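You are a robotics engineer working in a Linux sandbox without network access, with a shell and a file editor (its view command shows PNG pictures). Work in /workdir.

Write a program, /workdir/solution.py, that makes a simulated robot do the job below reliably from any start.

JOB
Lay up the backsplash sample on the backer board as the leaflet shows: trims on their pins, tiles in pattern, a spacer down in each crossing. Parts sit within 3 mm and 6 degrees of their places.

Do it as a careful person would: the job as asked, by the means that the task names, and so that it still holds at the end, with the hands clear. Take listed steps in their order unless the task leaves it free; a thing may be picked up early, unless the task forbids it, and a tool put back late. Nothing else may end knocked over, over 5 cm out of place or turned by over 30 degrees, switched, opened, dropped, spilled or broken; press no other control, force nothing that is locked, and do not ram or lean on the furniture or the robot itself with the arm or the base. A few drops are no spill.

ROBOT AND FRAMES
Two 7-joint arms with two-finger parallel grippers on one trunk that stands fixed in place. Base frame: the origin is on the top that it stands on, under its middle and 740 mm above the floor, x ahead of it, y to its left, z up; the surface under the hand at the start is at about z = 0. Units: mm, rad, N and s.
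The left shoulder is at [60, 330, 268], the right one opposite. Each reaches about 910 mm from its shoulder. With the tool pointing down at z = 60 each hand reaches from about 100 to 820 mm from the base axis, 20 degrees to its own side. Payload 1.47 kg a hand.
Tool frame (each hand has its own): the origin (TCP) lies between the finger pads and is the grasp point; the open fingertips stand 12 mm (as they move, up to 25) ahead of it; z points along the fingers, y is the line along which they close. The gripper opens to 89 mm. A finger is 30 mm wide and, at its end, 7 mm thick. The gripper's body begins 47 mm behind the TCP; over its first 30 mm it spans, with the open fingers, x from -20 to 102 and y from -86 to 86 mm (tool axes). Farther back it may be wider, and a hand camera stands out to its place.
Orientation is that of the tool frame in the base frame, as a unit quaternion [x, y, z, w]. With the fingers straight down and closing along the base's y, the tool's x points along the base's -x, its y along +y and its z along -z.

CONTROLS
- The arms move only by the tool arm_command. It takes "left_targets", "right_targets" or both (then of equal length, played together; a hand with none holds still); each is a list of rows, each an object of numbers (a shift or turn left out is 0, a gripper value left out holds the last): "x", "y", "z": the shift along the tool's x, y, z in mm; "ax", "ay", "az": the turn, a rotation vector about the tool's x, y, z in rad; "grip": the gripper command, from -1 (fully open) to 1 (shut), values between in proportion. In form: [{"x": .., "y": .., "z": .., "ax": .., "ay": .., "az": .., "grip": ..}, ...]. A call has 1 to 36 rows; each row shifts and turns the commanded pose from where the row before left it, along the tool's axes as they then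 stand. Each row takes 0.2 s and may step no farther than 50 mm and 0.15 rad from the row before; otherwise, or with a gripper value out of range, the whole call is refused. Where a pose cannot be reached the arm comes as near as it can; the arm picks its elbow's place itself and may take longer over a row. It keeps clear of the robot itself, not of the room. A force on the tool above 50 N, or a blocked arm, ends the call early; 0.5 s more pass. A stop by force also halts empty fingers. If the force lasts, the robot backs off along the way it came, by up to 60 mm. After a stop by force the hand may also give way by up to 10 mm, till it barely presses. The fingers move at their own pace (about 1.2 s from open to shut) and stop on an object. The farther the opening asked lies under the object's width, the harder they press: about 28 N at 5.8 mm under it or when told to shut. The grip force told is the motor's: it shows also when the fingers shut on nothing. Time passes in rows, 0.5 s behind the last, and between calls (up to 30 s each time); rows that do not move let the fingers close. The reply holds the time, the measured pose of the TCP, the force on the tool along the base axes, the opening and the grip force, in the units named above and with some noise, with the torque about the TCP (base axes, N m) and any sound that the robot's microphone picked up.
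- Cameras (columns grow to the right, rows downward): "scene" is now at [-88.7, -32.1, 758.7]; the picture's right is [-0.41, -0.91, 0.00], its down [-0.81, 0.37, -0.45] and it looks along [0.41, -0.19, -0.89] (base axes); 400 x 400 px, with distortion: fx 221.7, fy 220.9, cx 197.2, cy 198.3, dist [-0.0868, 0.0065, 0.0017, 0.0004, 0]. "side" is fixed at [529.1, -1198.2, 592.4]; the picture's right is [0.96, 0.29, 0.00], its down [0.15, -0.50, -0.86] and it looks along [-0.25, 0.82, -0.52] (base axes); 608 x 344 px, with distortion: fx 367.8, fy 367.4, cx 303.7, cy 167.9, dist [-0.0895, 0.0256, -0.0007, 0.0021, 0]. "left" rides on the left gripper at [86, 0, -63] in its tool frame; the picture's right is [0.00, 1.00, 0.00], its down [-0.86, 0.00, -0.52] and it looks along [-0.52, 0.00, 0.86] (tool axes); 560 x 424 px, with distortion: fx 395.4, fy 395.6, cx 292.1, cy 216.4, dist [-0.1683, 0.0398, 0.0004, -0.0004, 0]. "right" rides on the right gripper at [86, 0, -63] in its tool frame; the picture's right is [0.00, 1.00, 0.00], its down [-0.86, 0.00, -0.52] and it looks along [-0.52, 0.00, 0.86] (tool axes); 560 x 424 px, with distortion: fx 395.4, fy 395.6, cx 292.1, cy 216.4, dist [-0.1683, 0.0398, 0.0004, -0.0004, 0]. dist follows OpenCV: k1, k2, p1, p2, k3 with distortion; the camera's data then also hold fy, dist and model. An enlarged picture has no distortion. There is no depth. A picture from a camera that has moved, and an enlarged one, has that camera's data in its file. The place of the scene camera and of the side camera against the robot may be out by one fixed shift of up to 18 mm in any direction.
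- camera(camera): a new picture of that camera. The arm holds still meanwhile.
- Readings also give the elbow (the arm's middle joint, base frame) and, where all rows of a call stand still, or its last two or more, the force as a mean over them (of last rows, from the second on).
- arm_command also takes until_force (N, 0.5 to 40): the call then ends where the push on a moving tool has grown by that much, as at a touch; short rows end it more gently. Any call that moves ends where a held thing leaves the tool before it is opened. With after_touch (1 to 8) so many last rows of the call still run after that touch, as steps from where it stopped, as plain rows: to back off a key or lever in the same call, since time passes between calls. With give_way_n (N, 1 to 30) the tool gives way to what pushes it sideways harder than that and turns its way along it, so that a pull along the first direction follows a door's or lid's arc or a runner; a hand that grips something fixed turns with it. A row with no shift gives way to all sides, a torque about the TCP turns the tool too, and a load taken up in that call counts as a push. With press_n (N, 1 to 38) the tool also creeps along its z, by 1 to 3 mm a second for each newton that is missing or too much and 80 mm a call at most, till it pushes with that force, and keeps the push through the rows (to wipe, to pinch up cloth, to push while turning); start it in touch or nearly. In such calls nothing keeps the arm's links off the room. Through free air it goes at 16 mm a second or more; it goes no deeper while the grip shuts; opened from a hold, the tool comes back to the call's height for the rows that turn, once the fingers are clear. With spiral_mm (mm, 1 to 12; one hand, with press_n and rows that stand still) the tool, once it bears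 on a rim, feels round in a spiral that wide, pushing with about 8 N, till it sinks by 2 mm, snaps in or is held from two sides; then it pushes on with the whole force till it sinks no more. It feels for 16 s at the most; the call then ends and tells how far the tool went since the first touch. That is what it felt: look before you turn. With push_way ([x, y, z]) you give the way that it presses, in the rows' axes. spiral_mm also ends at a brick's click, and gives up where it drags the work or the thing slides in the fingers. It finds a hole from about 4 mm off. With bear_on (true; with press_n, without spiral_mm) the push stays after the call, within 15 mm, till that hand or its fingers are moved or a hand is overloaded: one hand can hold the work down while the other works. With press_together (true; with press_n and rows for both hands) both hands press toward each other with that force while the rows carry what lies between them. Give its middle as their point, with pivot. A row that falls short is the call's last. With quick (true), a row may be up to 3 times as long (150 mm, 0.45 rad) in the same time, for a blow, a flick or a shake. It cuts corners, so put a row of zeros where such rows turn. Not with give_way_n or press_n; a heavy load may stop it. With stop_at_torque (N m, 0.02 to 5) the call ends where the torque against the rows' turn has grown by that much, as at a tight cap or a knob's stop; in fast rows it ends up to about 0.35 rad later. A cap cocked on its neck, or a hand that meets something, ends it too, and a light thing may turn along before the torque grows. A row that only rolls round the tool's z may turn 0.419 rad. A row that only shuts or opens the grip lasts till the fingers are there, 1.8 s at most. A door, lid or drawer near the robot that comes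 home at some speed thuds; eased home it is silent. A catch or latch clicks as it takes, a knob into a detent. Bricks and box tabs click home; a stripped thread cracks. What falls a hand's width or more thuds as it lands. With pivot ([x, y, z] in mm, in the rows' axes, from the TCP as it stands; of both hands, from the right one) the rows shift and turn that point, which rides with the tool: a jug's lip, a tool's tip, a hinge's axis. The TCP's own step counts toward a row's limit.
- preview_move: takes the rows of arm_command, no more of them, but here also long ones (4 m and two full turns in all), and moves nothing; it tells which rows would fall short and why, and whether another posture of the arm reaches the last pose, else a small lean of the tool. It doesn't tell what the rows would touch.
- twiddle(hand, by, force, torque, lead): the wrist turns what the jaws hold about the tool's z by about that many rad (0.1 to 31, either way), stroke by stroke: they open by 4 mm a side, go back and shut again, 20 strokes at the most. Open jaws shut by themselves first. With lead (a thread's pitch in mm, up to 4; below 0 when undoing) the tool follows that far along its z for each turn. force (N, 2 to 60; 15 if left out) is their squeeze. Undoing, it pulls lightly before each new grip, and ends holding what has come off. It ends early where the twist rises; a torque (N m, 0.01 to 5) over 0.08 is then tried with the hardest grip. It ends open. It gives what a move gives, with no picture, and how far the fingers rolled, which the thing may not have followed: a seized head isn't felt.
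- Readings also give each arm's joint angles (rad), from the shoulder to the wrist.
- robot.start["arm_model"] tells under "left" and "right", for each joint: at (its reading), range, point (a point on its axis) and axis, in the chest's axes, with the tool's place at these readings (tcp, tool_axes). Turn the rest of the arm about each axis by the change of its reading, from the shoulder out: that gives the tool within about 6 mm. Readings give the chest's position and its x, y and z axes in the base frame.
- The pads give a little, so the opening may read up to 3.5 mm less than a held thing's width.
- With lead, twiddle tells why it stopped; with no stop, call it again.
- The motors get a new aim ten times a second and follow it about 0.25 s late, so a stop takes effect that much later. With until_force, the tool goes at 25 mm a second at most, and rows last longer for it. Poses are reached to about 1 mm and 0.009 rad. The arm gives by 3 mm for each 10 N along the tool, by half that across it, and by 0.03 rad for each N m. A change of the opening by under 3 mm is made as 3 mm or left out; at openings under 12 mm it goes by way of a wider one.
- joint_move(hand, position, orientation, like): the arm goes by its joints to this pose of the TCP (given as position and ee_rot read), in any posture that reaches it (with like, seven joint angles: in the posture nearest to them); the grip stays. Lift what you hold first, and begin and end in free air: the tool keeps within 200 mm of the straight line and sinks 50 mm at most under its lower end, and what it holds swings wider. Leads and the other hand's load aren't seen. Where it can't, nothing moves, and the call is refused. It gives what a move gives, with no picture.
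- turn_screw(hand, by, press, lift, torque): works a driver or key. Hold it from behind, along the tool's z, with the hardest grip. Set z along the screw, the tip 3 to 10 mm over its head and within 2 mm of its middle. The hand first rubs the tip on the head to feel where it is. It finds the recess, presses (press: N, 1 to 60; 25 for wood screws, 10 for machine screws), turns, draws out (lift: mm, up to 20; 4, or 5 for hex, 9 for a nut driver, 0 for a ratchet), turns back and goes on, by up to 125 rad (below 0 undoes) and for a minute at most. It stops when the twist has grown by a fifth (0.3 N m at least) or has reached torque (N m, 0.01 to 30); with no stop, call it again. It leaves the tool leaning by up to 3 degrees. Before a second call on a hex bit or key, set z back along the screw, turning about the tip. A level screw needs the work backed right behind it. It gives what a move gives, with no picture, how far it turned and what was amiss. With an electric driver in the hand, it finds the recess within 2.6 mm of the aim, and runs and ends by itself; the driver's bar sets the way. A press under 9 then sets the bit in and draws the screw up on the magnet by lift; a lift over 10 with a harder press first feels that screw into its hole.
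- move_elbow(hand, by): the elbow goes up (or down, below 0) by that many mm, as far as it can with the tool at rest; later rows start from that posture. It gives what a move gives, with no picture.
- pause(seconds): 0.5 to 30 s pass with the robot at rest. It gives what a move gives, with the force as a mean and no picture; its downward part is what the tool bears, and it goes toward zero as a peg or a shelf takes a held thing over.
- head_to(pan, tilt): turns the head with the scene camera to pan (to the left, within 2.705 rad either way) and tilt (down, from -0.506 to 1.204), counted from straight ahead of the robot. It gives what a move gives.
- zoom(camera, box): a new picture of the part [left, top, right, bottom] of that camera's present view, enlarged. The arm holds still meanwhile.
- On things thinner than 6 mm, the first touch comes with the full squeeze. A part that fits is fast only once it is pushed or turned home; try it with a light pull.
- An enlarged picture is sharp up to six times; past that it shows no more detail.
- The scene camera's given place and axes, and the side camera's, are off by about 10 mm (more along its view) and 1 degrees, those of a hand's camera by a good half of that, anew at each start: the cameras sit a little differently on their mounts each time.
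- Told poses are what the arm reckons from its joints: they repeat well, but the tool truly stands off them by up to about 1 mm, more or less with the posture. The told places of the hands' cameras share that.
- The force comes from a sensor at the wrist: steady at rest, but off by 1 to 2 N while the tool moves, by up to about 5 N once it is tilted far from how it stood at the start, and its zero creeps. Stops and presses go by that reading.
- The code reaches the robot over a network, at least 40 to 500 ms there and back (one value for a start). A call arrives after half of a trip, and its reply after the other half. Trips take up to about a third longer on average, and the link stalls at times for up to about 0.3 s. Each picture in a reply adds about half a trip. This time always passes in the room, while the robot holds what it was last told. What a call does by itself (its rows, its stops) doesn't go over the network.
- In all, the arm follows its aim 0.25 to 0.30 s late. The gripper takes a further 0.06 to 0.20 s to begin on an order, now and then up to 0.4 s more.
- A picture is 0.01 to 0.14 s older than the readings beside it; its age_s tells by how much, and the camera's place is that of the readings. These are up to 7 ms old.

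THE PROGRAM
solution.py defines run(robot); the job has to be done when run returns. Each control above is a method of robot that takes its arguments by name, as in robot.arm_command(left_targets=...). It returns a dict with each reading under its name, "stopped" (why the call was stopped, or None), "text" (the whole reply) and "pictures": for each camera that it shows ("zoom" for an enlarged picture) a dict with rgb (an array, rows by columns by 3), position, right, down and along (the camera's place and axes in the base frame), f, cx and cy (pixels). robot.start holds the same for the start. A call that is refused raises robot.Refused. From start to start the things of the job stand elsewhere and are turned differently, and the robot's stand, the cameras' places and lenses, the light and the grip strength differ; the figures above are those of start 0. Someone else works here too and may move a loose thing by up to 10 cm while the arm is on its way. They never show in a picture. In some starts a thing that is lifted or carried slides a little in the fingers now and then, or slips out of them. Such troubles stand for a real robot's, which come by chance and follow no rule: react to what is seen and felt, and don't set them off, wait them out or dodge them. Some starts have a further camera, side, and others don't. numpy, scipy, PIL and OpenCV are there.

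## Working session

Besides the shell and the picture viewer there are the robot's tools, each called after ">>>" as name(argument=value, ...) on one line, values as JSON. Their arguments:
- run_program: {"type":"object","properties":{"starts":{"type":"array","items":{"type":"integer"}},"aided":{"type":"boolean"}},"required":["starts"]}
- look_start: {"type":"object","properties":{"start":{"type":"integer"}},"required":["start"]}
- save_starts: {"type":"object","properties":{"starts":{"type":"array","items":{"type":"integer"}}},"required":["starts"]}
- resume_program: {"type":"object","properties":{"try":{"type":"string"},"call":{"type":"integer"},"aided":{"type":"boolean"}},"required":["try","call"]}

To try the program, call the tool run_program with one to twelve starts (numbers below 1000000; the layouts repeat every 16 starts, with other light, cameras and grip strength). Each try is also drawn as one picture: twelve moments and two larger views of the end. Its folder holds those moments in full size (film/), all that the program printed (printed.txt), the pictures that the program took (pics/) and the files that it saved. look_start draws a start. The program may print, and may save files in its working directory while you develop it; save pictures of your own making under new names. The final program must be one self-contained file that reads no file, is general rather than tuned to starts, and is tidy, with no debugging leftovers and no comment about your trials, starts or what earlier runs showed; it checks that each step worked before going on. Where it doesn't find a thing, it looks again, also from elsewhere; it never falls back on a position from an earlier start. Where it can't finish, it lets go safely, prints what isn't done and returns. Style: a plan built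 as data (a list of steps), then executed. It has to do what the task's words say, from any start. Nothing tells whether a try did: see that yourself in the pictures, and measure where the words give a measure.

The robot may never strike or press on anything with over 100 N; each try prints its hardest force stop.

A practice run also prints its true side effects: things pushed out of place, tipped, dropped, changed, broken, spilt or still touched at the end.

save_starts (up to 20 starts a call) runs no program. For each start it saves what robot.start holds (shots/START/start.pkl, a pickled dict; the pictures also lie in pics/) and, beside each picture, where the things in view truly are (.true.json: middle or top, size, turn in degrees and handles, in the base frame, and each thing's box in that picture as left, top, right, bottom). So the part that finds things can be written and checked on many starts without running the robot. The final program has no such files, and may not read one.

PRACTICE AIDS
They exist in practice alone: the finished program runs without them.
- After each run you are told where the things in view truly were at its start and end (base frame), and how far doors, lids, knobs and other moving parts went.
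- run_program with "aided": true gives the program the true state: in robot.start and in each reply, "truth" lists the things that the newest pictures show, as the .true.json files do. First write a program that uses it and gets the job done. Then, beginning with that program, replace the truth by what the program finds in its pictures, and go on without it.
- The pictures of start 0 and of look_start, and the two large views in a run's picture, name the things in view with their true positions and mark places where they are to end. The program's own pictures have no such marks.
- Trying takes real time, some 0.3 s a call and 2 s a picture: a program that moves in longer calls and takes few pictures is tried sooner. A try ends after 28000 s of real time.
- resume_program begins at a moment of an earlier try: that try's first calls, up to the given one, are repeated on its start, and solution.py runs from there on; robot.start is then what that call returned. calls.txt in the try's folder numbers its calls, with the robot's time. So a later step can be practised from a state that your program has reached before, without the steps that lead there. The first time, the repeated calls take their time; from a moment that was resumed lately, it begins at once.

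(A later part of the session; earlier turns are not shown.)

>>> run_program(starts=[213,224,227,230,232,234,235,236])

```text
start 213: the program ran to its end; ended at 1159 s after 946 calls; force stops 0; side effects: none; picture: runs/022_start213/film.png
truly, at the start (base frame, mm): backer board middle [422.0, -7.0, 11.0], turned -179.0 degrees; edge trim middle [38.0, -215.0, 6.0], turned -64.0 degrees; edge trim middle [-4.0, 173.0, 6.0], turned -34.0 degrees; wall tile middle [413.0, 208.0, 5.0], turned 32.0 degrees; wall tile middle [732.0, -273.0, 5.0], turned -169.0 degrees; wall tile middle [900.0, -227.0, 5.0], turned -79.0 degrees; wall tile middle [680.0, -159.0, 5.0], turned -177.0 degrees; wall tile middle [683.0, 36.0, 5.0], turned -86.0 degrees; wall tile middle [817.0, -91.0, 5.0], turned -135.0 degrees; liner tile middle [115.0, -2.0, 5.0], turned -174.0 degrees; liner tile middle [94.0, -81.0, 5.0], turned 164.0 degrees; liner tile middle [166.0, 134.0, 5.0], turned 180.0 degrees; wall tile middle [744.0, 234.0, 5.0], turned 151.0 degrees; wall tile middle [687.0, -71.0, 5.0], turned -165.0 degrees; wall tile middle [789.0, 85.0, 5.0], turned -10.0 degrees; cross spacer middle [589.0, -170.0, 14.0], turned -179.0 degrees
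truly, at the end (base frame, mm): backer board middle [422.0, -7.0, 11.0], turned -179.0 degrees; edge trim middle [591.0, -8.0, 19.0], turned 1.0 degrees; edge trim middle [252.0, -13.0, 19.0], turned 1.0 degrees; wall tile middle [530.0, 65.0, 17.0], turned 1.0 degrees; wall tile middle [423.0, -84.0, 17.0], turned -180.0 degrees; wall tile middle [315.0, -87.0, 17.0], turned 1.0 degrees; wall tile middle [421.0, 63.0, 17.0], turned -179.0 degrees; wall tile middle [313.0, 60.0, 17.0], turned 1.0 degrees; wall tile middle [314.0, 6.0, 17.0], turned -179.0 degrees; liner tile middle [532.0, -36.0, 17.0], turned 1.0 degrees; liner tile middle [314.0, -39.0, 17.0], turned -179.0 degrees; liner tile middle [422.0, -38.0, 17.0], turned -179.0 degrees; wall tile middle [423.0, 9.0, 17.0], turned -179.0 degrees; wall tile middle [531.0, 10.0, 17.0], turned -179.0 degrees; wall tile middle [531.0, -82.0, 17.0], turned -179.0 degrees; cross spacer middle [476.0, -57.0, 27.0], turned -178.0 degrees
The sample is laid up.
1158.8 215 cpu 78 setbacks 9

start 224: the program ran to its end; ended at 2013 s after 991 calls; force stops 0; side effects: none; picture: runs/022_start224/film.png
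truly, at the start (base frame, mm): backer board middle [301.0, -274.0, 11.0], turned -91.0 degrees; edge trim middle [466.0, -729.0, 6.0], turned 75.0 degrees; edge trim middle [390.0, -641.0, 6.0], turned -98.0 degrees; wall tile middle [197.0, -677.0, 5.0], turned 45.0 degrees; wall tile middle [565.0, 188.0, 5.0], turned 39.0 degrees; wall tile middle [299.0, 120.0, 5.0], turned -84.0 degrees; wall tile middle [505.0, 5.0, 5.0], turned -139.0 degrees; wall tile middle [297.0, -14.0, 5.0], turned -99.0 degrees; wall tile middle [383.0, 140.0, 5.0], turned -82.0 degrees; liner tile middle [409.0, -542.0, 5.0], turned -86.0 degrees; liner tile middle [59.0, -472.0, 5.0], turned 44.0 degrees; liner tile middle [299.0, -547.0, 5.0], turned 150.0 degrees; wall tile middle [152.0, 182.0, 5.0], turned 108.0 degrees; wall tile middle [386.0, -1.0, 5.0], turned -106.0 degrees; wall tile middle [116.0, -33.0, 5.0], turned 180.0 degrees; cross spacer middle [115.0, -120.0, 14.0], turned 1.0 degrees
truly, at the end (base frame, mm): backer board middle [301.0, -274.0, 11.0], turned -91.0 degrees; edge trim middle [290.0, -129.0, 22.0], turned 88.0 degrees; edge trim middle [400.0, -467.0, 8.0], turned -91.0 degrees; wall tile middle [197.0, -677.0, 5.0], turned 45.0 degrees; wall tile middle [565.0, 188.0, 5.0], turned 39.0 degrees; wall tile middle [299.0, 120.0, 5.0], turned -84.0 degrees; wall tile middle [505.0, 5.0, 5.0], turned -139.0 degrees; wall tile middle [297.0, -14.0, 5.0], turned -99.0 degrees; wall tile middle [383.0, 140.0, 5.0], turned -82.0 degrees; liner tile middle [409.0, -542.0, 5.0], turned -86.0 degrees; liner tile middle [59.0, -472.0, 5.0], turned 44.0 degrees; liner tile middle [299.0, -547.0, 5.0], turned 150.0 degrees; wall tile middle [152.0, 182.0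, 5.0], turned 108.0 degrees; wall tile middle [386.0, -1.0, 5.0], turned -106.0 degrees; wall tile middle [116.0, -33.0, 5.0], turned 180.0 degrees; cross spacer middle [115.0, -120.0, 14.0], turned 1.0 degrees
Stopped: the trim is not where it was.
Not done: left trim; right trim; left white tile of row 1; right white tile of row 1; middle green tile of row 1; left green tile of row 2; right green tile of row 2; middle white tile of row 2; left blue liner of row 3; right blue liner of row 3; middle blue liner of row 3; left white tile of row 4; right white tile of row 4; middle green tile of row 4; left spacer over row 1; right spacer over row 1; left spacer over row 2; right spacer over row 2; left spacer over row 3; right spacer over row 3
2012.6 295 cpu 390 setbacks 10

start 227: the program ran to its end; ended at 1166 s after 976 calls; force stops 0; side effects: none; picture: runs/022_start227/film.png
truly, at the start (base frame, mm): backer board middle [312.0, -190.0, 11.0], turned -90.0 degrees; edge trim middle [357.0, -568.0, 6.0], turned 91.0 degrees; edge trim middle [316.0, -632.0, 6.0], turned 105.0 degrees; wall tile middle [162.0, -476.0, 5.0], turned 72.0 degrees; wall tile middle [508.0, 257.0, 5.0], turned 50.0 degrees; wall tile middle [351.0, 247.0, 5.0], turned -105.0 degrees; wall tile middle [211.0, 267.0, 5.0], turned -155.0 degrees; wall tile middle [291.0, 84.0, 5.0], turned -83.0 degrees; wall tile middle [600.0, 100.0, 5.0], turned 28.0 degrees; liner tile middle [388.0, -481.0, 5.0], turned -65.0 degrees; liner tile middle [515.0, -506.0, 5.0], turned 5.0 degrees; liner tile middle [280.0, -448.0, 5.0], turned -73.0 degrees; wall tile middle [117.0, 151.0, 5.0], turned -15.0 degrees; wall tile middle [390.0, 115.0, 5.0], turned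 -66.0 degrees; wall tile middle [130.0, 0.0, 5.0], turned 97.0 degrees; cross spacer middle [466.0, -81.0, 14.0], turned 149.0 degrees
truly, at the end (base frame, mm): backer board middle [312.0, -190.0, 11.0], turned -90.0 degrees; edge trim middle [315.0, -21.0, 19.0], turned 90.0 degrees; edge trim middle [315.0, -359.0, 19.0], turned 90.0 degrees; wall tile middle [389.0, -298.0, 17.0], turned 90.0 degrees; wall tile middle [296.0, -299.0, 17.0], turned 90.0 degrees; wall tile middle [296.0, -190.0, 17.0], turned -90.0 degrees; wall tile middle [391.0, -191.0, 17.0], turned -90.0 degrees; wall tile middle [243.0, -82.0, 17.0], turned -90.0 degrees; wall tile middle [296.0, -82.0, 17.0], turned -90.0 degrees; liner tile middle [342.0, -81.0, 17.0], turned -90.0 degrees; liner tile middle [342.0, -190.0, 17.0], turned 90.0 degrees; liner tile middle [342.0, -298.0, 17.0], turned -90.0 degrees; wall tile middle [390.0, -82.0, 17.0], turned -91.0 degrees; wall tile middle [242.0, -190.0, 17.0], turned -91.0 degrees; wall tile middle [242.0, -299.0, 17.0], turned -89.0 degrees; cross spacer middle [268.0, -245.0, 27.0], turned 180.0 degrees
The sample is laid up.
1165.5 215 cpu 62 setbacks 10

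start 230: the program ran to its end; ended at 1348 s after 1058 calls; force stops 0; side effects: none; picture: runs/022_start230/film.png
truly, at the start (base frame, mm): backer board middle [316.0, -182.0, 11.0], turned -90.0 degrees; edge trim middle [374.0, -676.0, 6.0], turned 101.0 degrees; edge trim middle [358.0, -608.0, 6.0], turned -88.0 degrees; wall tile middle [180.0, -545.0, 5.0], turned 13.0 degrees; wall tile middle [445.0, 204.0, 5.0], turned -90.0 degrees; wall tile middle [296.0, 239.0, 5.0], turned -87.0 degrees; wall tile middle [225.0, 107.0, 5.0], turned -87.0 degrees; wall tile middle [108.0, -79.0, 5.0], turned 79.0 degrees; wall tile middle [377.0, 196.0, 5.0], turned -92.0 degrees; liner tile middle [463.0, -499.0, 5.0], turned 143.0 degrees; liner tile middle [371.0, -462.0, 5.0], turned -94.0 degrees; liner tile middle [297.0, -488.0, 5.0], turned -109.0 degrees; wall tile middle [308.0, 72.0, 5.0], turned -93.0 degrees; wall tile middle [489.0, 98.0, 5.0], turned 166.0 degrees; wall tile middle [13.0, 134.0, 5.0], turned -78.0 degrees; cross spacer middle [508.0, 231.0, 14.0], turned 172.0 degrees
truly, at the end (base frame, mm): backer board middle [316.0, -182.0, 11.0], turned -90.0 degrees; edge trim middle [318.0, -351.0, 19.0], turned 90.0 degrees; edge trim middle [320.0, -12.0, 19.0], turned -90.0 degrees; wall tile middle [393.0, -74.0, 17.0], turned 89.0 degrees; wall tile middle [301.0, -291.0, 17.0], turned -90.0 degrees; wall tile middle [300.0, -183.0, 17.0], turned -89.0 degrees; wall tile middle [246.0, -182.0, 17.0], turned -90.0 degrees; wall tile middle [245.0, -291.0, 17.0], turned 89.0 degrees; wall tile middle [301.0, -73.0, 17.0], turned -91.0 degrees; liner tile middle [347.0, -183.0, 17.0], turned 90.0 degrees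; liner tile middle [347.0, -74.0, 17.0], turned -90.0 degrees; liner tile middle [347.0, -291.0, 17.0], turned -90.0 degrees; wall tile middle [247.0, -73.0, 17.0], turned -91.0 degrees; wall tile middle [392.0, -183.0, 17.0], turned 90.0 degrees; wall tile middle [393.0, -289.0, 17.0], turned -90.0 degrees; cross spacer middle [444.0, -172.0, 14.0], turned 25.0 degrees
Stopped: no spacer can be brought to its place.
Not done: right spacer over row 3
1348.2 267 cpu 130 setbacks 20

start 232: the program ran to its end; ended at 2141 s after 1127 calls; force stops 0; side effects: none; picture: runs/022_start232/film.png
truly, at the start (base frame, mm): backer board middle [310.0, -278.0, 11.0], turned -92.0 degrees; edge trim middle [223.0, -760.0, 6.0], turned -92.0 degrees; edge trim middle [216.0, -675.0, 6.0], turned -99.0 degrees; wall tile middle [217.0, -550.0, 5.0], turned -93.0 degrees; wall tile middle [555.0, 171.0, 5.0], turned 12.0 degrees; wall tile middle [263.0, 98.0, 5.0], turned -79.0 degrees; wall tile middle [600.0, 57.0, 5.0], turned -137.0 degrees; wall tile middle [10.0, -135.0, 5.0], turned -120.0 degrees; wall tile middle [366.0, 183.0, 5.0], turned 93.0 degrees; liner tile middle [499.0, -628.0, 5.0], turned -101.0 degrees; liner tile middle [400.0, -591.0, 5.0], turned -10.0 degrees; liner tile middle [29.0, -471.0, 5.0], turned 74.0 degrees; wall tile middle [77.0, 135.0, 5.0], turned -58.0 degrees; wall tile middle [416.0, 6.0, 5.0], turned -83.0 degrees; wall tile middle [302.0, -34.0, 5.0], turned 2.0 degrees; cross spacer middle [503.0, 8.0, 14.0], turned 81.0 degrees
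truly, at the end (base frame, mm): backer board middle [310.0, -278.0, 11.0], turned -92.0 degrees; edge trim middle [404.0, -310.0, 19.0], turned -99.0 degrees; edge trim middle [318.0, -108.0, 19.0], turned -92.0 degrees; wall tile middle [217.0, -550.0, 5.0], turned -93.0 degrees; wall tile middle [555.0, 171.0, 5.0], turned 12.0 degrees; wall tile middle [263.0, 98.0, 5.0], turned -79.0 degrees; wall tile middle [600.0, 57.0, 5.0], turned -137.0 degrees; wall tile middle [10.0, -135.0, 5.0], turned -120.0 degrees; wall tile middle [366.0, 183.0, 5.0], turned 93.0 degrees; liner tile middle [499.0, -628.0, 5.0], turned -101.0 degrees; liner tile middle [400.0, -591.0, 5.0], turned -10.0 degrees; liner tile middle [29.0, -471.0, 5.0], turned 74.0 degrees; wall tile middle [77.0, 135.0, 5.0], turned -58.0 degrees; wall tile middle [416.0, 6.0, 5.0], turned -83.0 degrees; wall tile middle [302.0, -34.0, 5.0], turned 2.0 degrees; cross spacer middle [503.0, 8.0, 14.0], turned 81.0 degrees
Stopped: no trim can be brought to its place.
Not done: left trim; right trim; left white tile of row 1; right white tile of row 1; middle green tile of row 1; left green tile of row 2; right green tile of row 2; middle white tile of row 2; left blue liner of row 3; right blue liner of row 3; middle blue liner of row 3; left white tile of row 4; right white tile of row 4; middle green tile of row 4; left spacer over row 1; right spacer over row 1; left spacer over row 2; right spacer over row 2; left spacer over row 3; right spacer over row 3
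2140.5 335 cpu 244 setbacks 10

start 234: the program ran to its end; ended at 3029 s after 1294 calls; force stops 0; side effects: none; picture: runs/022_start234/film.png
truly, at the start (base frame, mm): backer board middle [317.0, 118.0, 11.0], turned -95.0 degrees; edge trim middle [432.0, -388.0, 6.0], turned -77.0 degrees; edge trim middle [221.0, -343.0, 6.0], turned 89.0 degrees; wall tile middle [128.0, -54.0, 5.0], turned -90.0 degrees; wall tile middle [482.0, 552.0, 5.0], turned -93.0 degrees; wall tile middle [27.0, 456.0, 5.0], turned 164.0 degrees; wall tile middle [455.0, 383.0, 5.0], turned -92.0 degrees; wall tile middle [213.0, 392.0, 5.0], turned -108.0 degrees; wall tile middle [405.0, 529.0, 5.0], turned -87.0 degrees; liner tile middle [468.0, -170.0, 5.0], turned 93.0 degrees; liner tile middle [173.0, -212.0, 5.0], turned -39.0 degrees; liner tile middle [312.0, -160.0, 5.0], turned -90.0 degrees; wall tile middle [215.0, 554.0, 5.0], turned 179.0 degrees; wall tile middle [334.0, 392.0, 5.0], turned -75.0 degrees; wall tile middle [82.0, 184.0, 5.0], turned 131.0 degrees; cross spacer middle [599.0, 384.0, 14.0], turned 24.0 degrees
truly, at the end (base frame, mm): backer board middle [317.0, 118.0, 11.0], turned -95.0 degrees; edge trim middle [335.0, 287.0, 19.0], turned -95.0 degrees; edge trim middle [320.0, 150.0, 19.0], turned 34.0 degrees; wall tile middle [128.0, -54.0, 5.0], turned -90.0 degrees; wall tile middle [482.0, 552.0, 5.0], turned -93.0 degrees; wall tile middle [27.0, 456.0, 5.0], turned 164.0 degrees; wall tile middle [455.0, 383.0, 5.0], turned -92.0 degrees; wall tile middle [213.0, 392.0, 5.0], turned -108.0 degrees; wall tile middle [405.0, 529.0, 5.0], turned -87.0 degrees; liner tile middle [468.0, -170.0, 5.0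], turned 93.0 degrees; liner tile middle [173.0, -212.0, 5.0], turned -39.0 degrees; liner tile middle [312.0, -160.0, 5.0], turned -90.0 degrees; wall tile middle [215.0, 554.0, 5.0], turned 179.0 degrees; wall tile middle [334.0, 392.0, 5.0], turned -75.0 degrees; wall tile middle [82.0, 184.0, 5.0], turned 131.0 degrees; cross spacer middle [599.0, 384.0, 14.0], turned 24.0 degrees
Stopped: no trim can be brought to its place.
Not done: left trim; right trim; left white tile of row 1; right white tile of row 1; middle green tile of row 1; left green tile of row 2; right green tile of row 2; middle white tile of row 2; left blue liner of row 3; right blue liner of row 3; middle blue liner of row 3; left white tile of row 4; right white tile of row 4; middle green tile of row 4; left spacer over row 1; right spacer over row 1; left spacer over row 2; right spacer over row 2; left spacer over row 3; right spacer over row 3
3028.9 357 cpu 283 setbacks 12

start 235: the program ran to its end; ended at 1212 s after 810 calls; force stops 0; side effects: none; picture: runs/022_start235/film.png
truly, at the start (base frame, mm): backer board middle [301.0, -298.0, 11.0], turned -88.0 degrees; edge trim middle [298.0, -692.0, 6.0], turned -91.0 degrees; edge trim middle [287.0, -760.0, 6.0], turned 111.0 degrees; wall tile middle [145.0, -611.0, 5.0], turned 169.0 degrees; wall tile middle [447.0, 163.0, 5.0], turned -91.0 degrees; wall tile middle [296.0, 133.0, 5.0], turned -100.0 degrees; wall tile middle [455.0, -4.0, 5.0], turned -80.0 degrees; wall tile middle [611.0, 40.0, 5.0], turned 86.0 degrees; wall tile middle [377.0, 104.0, 5.0], turned -87.0 degrees; liner tile middle [342.0, -585.0, 5.0], turned -115.0 degrees; liner tile middle [502.0, -643.0, 5.0], turned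 -87.0 degrees; liner tile middle [125.0, -479.0, 5.0], turned -102.0 degrees; wall tile middle [88.0, 110.0, 5.0], turned -128.0 degrees; wall tile middle [376.0, -19.0, 5.0], turned -89.0 degrees; wall tile middle [101.0, -140.0, 5.0], turned -77.0 degrees; cross spacer middle [537.0, -9.0, 14.0], turned -97.0 degrees
truly, at the end (base frame, mm): backer board middle [301.0, -298.0, 11.0], turned -88.0 degrees; edge trim middle [311.0, -466.0, 19.0], turned 93.0 degrees; edge trim middle [297.0, -128.0, 19.0], turned 93.0 degrees; wall tile middle [373.0, -186.0, 17.0], turned 92.0 degrees; wall tile middle [378.0, -294.0, 17.0], turned -88.0 degrees; wall tile middle [286.0, -298.0, 17.0], turned -88.0 degrees; wall tile middle [281.0, -190.0, 17.0], turned -87.0 degrees; wall tile middle [383.0, -402.0, 17.0], turned -87.0 degrees; wall tile middle [290.0, -406.0, 17.0], turned -87.0 degrees; liner tile middle [327.0, -188.0, 17.0], turned -88.0 degrees; liner tile middle [336.0, -405.0, 17.0], turned -87.0 degrees; liner tile middle [332.0, -296.0, 17.0], turned -88.0 degrees; wall tile middle [236.0, -409.0, 17.0], turned -88.0 degrees; wall tile middle [232.0, -300.0, 17.0], turned -88.0 degrees; wall tile middle [227.0, -192.0, 17.0], turned -88.0 degrees; cross spacer middle [353.0, -350.0, 27.0], turned -88.0 degrees
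The sample is laid up.
1211.8 196 cpu 68 setbacks 11

start 236: the program ran to its end; ended at 1096 s after 847 calls; force stops 0; side effects: none; picture: runs/022_start236/film.png
truly, at the start (base frame, mm): backer board middle [312.0, -190.0, 11.0], turned -90.0 degrees; edge trim middle [320.0, -575.0, 6.0], turned -90.0 degrees; edge trim middle [430.0, -643.0, 6.0], turned 107.0 degrees; wall tile middle [165.0, -595.0, 5.0], turned -83.0 degrees; wall tile middle [537.0, 268.0, 5.0], turned -52.0 degrees; wall tile middle [282.0, 215.0, 5.0], turned -82.0 degrees; wall tile middle [456.0, 111.0, 5.0], turned -97.0 degrees; wall tile middle [260.0, 67.0, 5.0], turned -87.0 degrees; wall tile middle [376.0, 263.0, 5.0], turned -107.0 degrees; liner tile middle [427.0, -491.0, 5.0], turned -86.0 degrees; liner tile middle [216.0, -477.0, 5.0], turned 37.0 degrees; liner tile middle [152.0, -140.0, 5.0], turned -87.0 degrees; wall tile middle [175.0, 262.0, 5.0], turned 75.0 degrees; wall tile middle [340.0, 66.0, 5.0], turned -84.0 degrees; wall tile middle [131.0, 59.0, 5.0], turned 94.0 degrees; cross spacer middle [528.0, 128.0, 14.0], turned 73.0 degrees
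truly, at the end (base frame, mm): backer board middle [312.0, -190.0, 11.0], turned -90.0 degrees; edge trim middle [316.0, -21.0, 19.0], turned -90.0 degrees; edge trim middle [315.0, -360.0, 19.0], turned 90.0 degrees; wall tile middle [242.0, -298.0, 17.0], turned -90.0 degrees; wall tile middle [389.0, -190.0, 17.0], turned -90.0 degrees; wall tile middle [389.0, -81.0, 17.0], turned -89.0 degrees; wall tile middle [296.0, -82.0, 17.0], turned -89.0 degrees; wall tile middle [242.0, -81.0, 17.0], turned -89.0 degrees; wall tile middle [297.0, -299.0, 17.0], turned -89.0 degrees; liner tile middle [342.0, -81.0, 17.0], turned -90.0 degrees; liner tile middle [343.0, -191.0, 17.0], turned 90.0 degrees; liner tile middle [342.0, -299.0, 17.0], turned -90.0 degrees; wall tile middle [389.0, -300.0, 17.0], turned 90.0 degrees; wall tile middle [243.0, -190.0, 17.0], turned -90.0 degrees; wall tile middle [296.0, -190.0, 17.0], turned 90.0 degrees; cross spacer middle [324.0, -137.0, 27.0], turned 90.0 degrees
The sample is laid up.
1096.3 203 cpu 57 setbacks 7
```

```bash
cd /workdir; for r in 224 232 234; do echo "== $r"; grep -a "INJECT\|ODD\|SETBACK\|move_aside\|drag\|pick_up\|=====" runs/022_start$r/log.txt | head -24 | cut -c1-150; done; echo == 230;  grep -a "INJECT\|ODD\|SETBACK\|move_aside\|drag\|pick_up\|=====" runs/022_start230/log.txt | tail -60 | cut -c1-150
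```

```text
== 224
[ 117.0 c69] pick_up trim (390.6,-641.2,0.0 y172.4) hold (-5.0,0.0,27.0 y180.0) w 16.0 [cpu 0.27]
[ 119.6 c70] INJECT drop trim (213.8,107.3,72.0 y85.2)
[ 121.7 c72] SETBACK the trim slipped out
[ 126.9 c77] measure ODD #21 fallen spacer (472.1,-462.4,0.0 y94.8) [cpu 0.26]
[ 137.4 c87] pick_up trim (465.8,-728.6,0.0 y164.5) hold (-5.0,-0.0,26.9 y180.0) w 16.0 [cpu 0.09]
[ 146.5 c89] SETBACK the right hand did not get where it was sent
[ 206.5 c126] measure ODD #36 fallen spacer (471.8,-465.4,0.0 y117.4) [cpu 0.29]
[ 338.1 c182] move_aside -> False [cpu 0.01]
[ 344.4 c186] measure ODD #57 trim (402.1,-474.7,2.9 y173.5 tilt-15.4,0.4) [cpu 0.41]
[ 346.8 c188] drag trim [-66.84 -20.78] (400.6,-485.2,41.0 y-172.0 tilt-14.8,4.3)
[ 353.7 c193] SETBACK the trim is not where it was
[ 360.2 c198] measure ODD #60 fallen spacer (474.6,-449.7,0.0 y45.4) [cpu 0.29]
[ 363.0 c200] measure ODD #61 trim (400.1,-468.6,1.4 y178.1 tilt23.7,1.2) [cpu 0.35]
[ 363.0 c200] measure ODD #61 fallen spacer (473.5,-448.3,0.0 y87.4) [cpu 0.28]
[ 512.8 c274] measure ODD #87 blue liner (423.7,-538.4,12.0 y101.2 tilt-16.8,9.6) [cpu 0.25]
[ 512.8 c274] measure ODD #87 trim (404.0,-470.6,9.6 y-2.7 tilt22.1,-2.6) [cpu 0.27]
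[ 566.3 c296] move_aside -> False [cpu 0.01]
[ 573.1 c300] SETBACK the trim is not where it was
[ 612.5 c323] measure ODD #102 trim (400.6,-471.9,13.6 y-4.4 tilt22.9,-5.4) [cpu 0.34]
[ 612.5 c323] measure ODD #102 fallen spacer (473.0,-449.7,0.0 y93.9) [cpu 0.29]
[ 630.4 c331] measure ODD #105 fallen spacer (472.0,-451.0,0.0 y151.4) [cpu 0.31]
[ 678.1 c355] measure ODD #111 trim (400.2,-470.8,4.5 y-0.2 tilt-17.1,1.0) [cpu 0.37]
[ 842.2 c431] SETBACK the trim is not where it was
[ 850.3 c437] measure ODD #129 trim (401.9,-460.7,12.5 y0.3 tilt68.2,-3.2) [cpu 0.37]
== 232
[ 153.0 c83] pick_up trim (216.2,-673.9,0.0 y171.7) hold (5.0,0.0,26.8 y0.0) w 16.0 [cpu 0.10]
[ 164.3 c85] INJECT drop trim (-169.8,-1.5,53.9 y-90.0)
[ 166.5 c87] SETBACK the trim slipped out
[ 173.5 c94] measure ODD #28 fallen spacer (476.5,-200.2,0.0 y154.1) [cpu 0.26]
[ 209.5 c111] measure ODD #35 fallen spacer (467.2,-186.5,0.0 y138.3) [cpu 0.28]
[ 377.9 c202] pick_up trim (225.0,-759.0,0.0 y-2.0) hold (5.0,0.0,27.4 y0.0) w 16.0 [cpu 0.08]
[ 386.7 c204] INJECT drop trim (-169.6,7.5,53.6 y90.0)
[ 389.0 c206] SETBACK dropped, but still held
[ 444.4 c236] measure ODD #69 fallen spacer (453.7,-384.8,0.0 y-13.5) [cpu 0.58]
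[ 600.2 c319] move_aside -> False [cpu 0.00]
[ 600.2 c319] drag_clear -> False [cpu 0.00]
[ 600.2 c319] SETBACK no trim can be brought to its place
[ 619.2 c332] measure ODD #98 fallen spacer (456.9,-377.4,0.0 y129.2) [cpu 0.30]
[ 805.7 c428] move_aside -> False [cpu 0.00]
[ 805.7 c428] drag_clear -> False [cpu 0.00]
[ 805.7 c428] SETBACK no trim can be brought to its place
[ 883.1 c474] measure ODD #143 fallen spacer (458.3,-377.4,0.0 y-23.2) [cpu 0.26]
[1017.7 c543] move_aside -> False [cpu 0.00]
[1017.7 c543] drag_clear -> False [cpu 0.00]
[1017.7 c543] SETBACK no trim can be brought to its place
[1043.3 c557] measure ODD #165 fallen spacer (462.1,-388.4,0.0 y130.7) [cpu 0.25]
[1070.5 c569] measure ODD #170 fallen spacer (462.9,-189.6,0.0 y111.6) [cpu 0.29]
[1239.4 c654] move_aside -> False [cpu 0.00]
[1239.4 c654] drag_clear -> False [cpu 0.00]
== 234
[  79.7 c39] measure ODD #9 fallen spacer (389.9,-188.8,0.0 y-24.2) [cpu 0.25]
[ 136.9 c65] pick_up trim (432.9,-387.8,0.0 y12.8) hold (5.0,-0.0,27.0 y0.0) w 15.9 [cpu 0.06]
[ 146.9 c67] INJECT drop trim (-169.3,7.6,54.4 y90.1)
[ 150.3 c69] SETBACK the trim slipped out
[ 456.6 c199] pick_up trim (221.9,-342.5,0.0 y178.8) hold (-5.0,0.0,27.4 y180.0) w 15.9 [cpu 0.07]
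[ 459.9 c200] INJECT drop trim (417.0,149.7,71.6 y128.6)
[ 463.2 c202] SETBACK the trim slipped out
[ 792.6 c341] pick_up trim (432.4,-312.0,0.0 y34.1) hold (5.0,0.0,26.7 y0.0) w 15.9 [cpu 0.23]
[ 854.5 c383] SETBACK the trim does not go down
[ 967.4 c429] measure ODD #114 fallen spacer (477.6,17.4,0.0 y-129.5) [cpu 0.29]
[1195.8 c521] pick_up trim (432.0,-312.0,0.0 y34.3) hold (-5.0,-0.0,27.1 y180.0) w 15.9 [cpu 0.27]
[1266.9 c569] SETBACK the trim does not go down
[1584.2 c697] move_aside -> False [cpu 0.00]
[1584.2 c697] drag_clear -> False [cpu 0.00]
[1584.2 c697] SETBACK no trim can be brought to its place
[1589.0 c699] SETBACK the right hand did not get where it was sent
[1591.3 c700] SETBACK the right hand did not get where it was sent
[1880.5 c817] move_aside -> False [cpu 0.00]
[1880.5 c817] drag_clear -> False [cpu 0.00]
[1880.5 c817] SETBACK no trim can be brought to its place
[2158.8 c935] move_aside -> False [cpu 0.00]
[2158.8 c935] drag_clear -> False [cpu 0.00]
[2158.8 c935] SETBACK no trim can be brought to its place
[2247.5 c974] measure ODD #266 fallen spacer (474.8,18.6,0.0 y85.4) [cpu 0.26]
== 230
[1026.2 c833] measure ODD #189 fallen spacer (424.7,-418.0,0.0 y-149.5) [cpu 0.26]
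[1029.9 c835] measure ODD #190 fallen spacer (450.5,-173.5,0.0 y168.2) [cpu 0.29]
[1036.1 c842] SETBACK the spacer is not where it was
[1041.5 c847] measure ODD #194 fallen spacer (445.5,-171.9,0.0 y-179.8) [cpu 0.30]
[1044.2 c849] measure ODD #195 fallen spacer (446.0,-172.8,0.0 y162.9) [cpu 0.29]
[1058.1 c859] measure ODD #198 fallen spacer (452.1,-176.3,0.0 y-29.1) [cpu 0.36]
[1058.1 c859] SETBACK the spacer is not where it was
[1070.4 c865] measure ODD #200 fallen spacer (445.7,-172.3,0.0 y161.9) [cpu 0.36]
[1073.1 c867] measure ODD #201 fallen spacer (418.4,-414.7,0.0 y2.7) [cpu 0.30]
[1073.1 c867] measure ODD #201 fallen spacer (453.3,-169.4,0.0 y30.2) [cpu 0.35]
[1076.2 c869] measure ODD #202 fallen spacer (452.3,-176.4,0.0 y-29.9) [cpu 0.33]
[1090.8 c879] pick_up spacer (223.1,-447.5,0.0 y25.4) hold (0.0,0.0,37.7 y-90.0) w 14.0 [cpu 0.19]
[1093.5 c880] INJECT drop spacer (106.9,-1.2,82.5 y6.8)
[1096.0 c882] SETBACK the spacer slipped out
[1098.4 c885] measure ODD #205 fallen spacer (446.4,-166.4,0.0 y-110.1) [cpu 0.36]
[1098.4 c885] measure ODD #205 spacer (314.1,-288.6,21.0 y95.0) [cpu 0.12]
[1098.4 c885] measure ODD #205 fallen spacer (446.4,-166.4,0.0 y-110.1) [cpu 0.34]
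[1101.3 c887] measure ODD #206 spacer (314.3,-289.0,21.0 y-173.8) [cpu 0.12]
[1107.0 c891] measure ODD #208 spacer (313.9,-288.4,21.0 y97.2) [cpu 0.12]
[1116.7 c900] pick_up spacer (313.2,-288.5,21.0 y96.1) hold (0.0,0.0,37.7 y-45.0) w 14.0 [cpu 0.24]
[1127.8 c909] lay ===== right spacer over row 2: (54.5,11.9,12.0 y1.4) misfit 0.55 [cpu 0.79]
[1127.8 c909] move_aside -> False [cpu 0.00]
[1137.3 c915] SETBACK the fallen spacer is not where it was
[1146.0 c920] measure ODD #215 fallen spacer (445.4,-172.6,0.0 y161.1) [cpu 0.31]
[1164.4 c934] pick_up spacer (423.1,-417.0,0.0 y43.8) hold (0.0,0.0,37.3 y0.0) w 14.0 [cpu 0.19]
[1174.6 c942] lay ===== left spacer over row 3: (-54.6,48.8,12.0 y-2.1) misfit 0.83 [cpu 0.71]
[1178.1 c946] measure ODD #222 fallen spacer (442.8,-172.3,0.0 y-75.0) [cpu 0.36]
[1178.1 c946] SETBACK a fallen spacer lies otherwise than it seemed
[1186.1 c952] move_aside -> False [cpu 0.00]
[1191.6 c955] SETBACK the fallen spacer is not where it was
[1201.6 c961] measure ODD #229 fallen spacer (445.9,-172.8,0.0 y162.2) [cpu 0.31]
[1204.3 c963] measure ODD #230 fallen spacer (451.3,-170.1,0.0 y27.6) [cpu 0.33]
[1207.2 c965] measure ODD #231 fallen spacer (450.3,-174.0,0.0 y166.5) [cpu 0.33]
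[1214.0 c972] measure ODD #233 fallen spacer (450.8,-172.9,0.0 y22.4) [cpu 0.34]
[1214.0 c972] SETBACK the spacer is not where it was
[1225.8 c978] measure ODD #235 fallen spacer (452.7,-174.2,0.0 y166.8) [cpu 0.34]
[1231.2 c982] move_aside -> False [cpu 0.00]
[1231.2 c982] drag_clear -> False [cpu 2.76]
[1231.2 c982] SETBACK no spacer can be brought to its place
[1236.5 c984] measure ODD #238 fallen spacer (450.8,-170.3,0.0 y32.3) [cpu 0.31]
[1239.1 c986] measure ODD #239 fallen spacer (445.2,-172.0,0.0 y-177.6) [cpu 0.31]
[1249.0 c994] SETBACK the spacer is not where it was
[1253.9 c998] measure ODD #244 fallen spacer (444.9,-171.9,0.0 y-177.6) [cpu 0.30]
[1265.9 c1006] SETBACK the spacer is not where it was
[1275.4 c1012] measure ODD #250 fallen spacer (445.4,-172.8,0.0 y162.5) [cpu 0.30]
[1277.8 c1014] measure ODD #251 fallen spacer (450.2,-171.7,0.0 y-174.9) [cpu 0.33]
[1280.5 c1016] measure ODD #252 fallen spacer (451.0,-178.4,0.0 y46.0) [cpu 0.32]
[1286.4 c1023] measure ODD #254 fallen spacer (451.0,-171.4,0.0 y26.3) [cpu 0.34]
[1286.4 c1023] SETBACK the spacer is not where it was
[1298.3 c1029] measure ODD #256 fallen spacer (445.4,-172.5,0.0 y161.6) [cpu 0.30]
[1309.5 c1037] measure ODD #259 fallen spacer (443.1,-172.8,0.0 y-72.9) [cpu 0.33]
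[1309.5 c1037] measure ODD #259 fallen spacer (442.7,-178.7,0.0 y76.3) [cpu 0.33]
[1309.5 c1037] SETBACK a fallen spacer lies otherwise than it seemed
[1319.2 c1042] measure ODD #261 fallen spacer (445.2,-172.6,0.0 y162.0) [cpu 0.30]
[1321.6 c1044] measure ODD #262 fallen spacer (450.5,-171.8,0.0 y-174.9) [cpu 0.31]
[1330.3 c1050] measure ODD #264 fallen spacer (442.6,-178.6,0.0 y75.3) [cpu 0.38]
[1330.3 c1050] SETBACK a fallen spacer lies otherwise than it seemed
[1339.0 c1056] move_aside -> False [cpu 0.00]
[1339.0 c1056] drag_clear -> False [cpu 3.58]
[1339.0 c1056] SETBACK no spacer can be brought to its place
```

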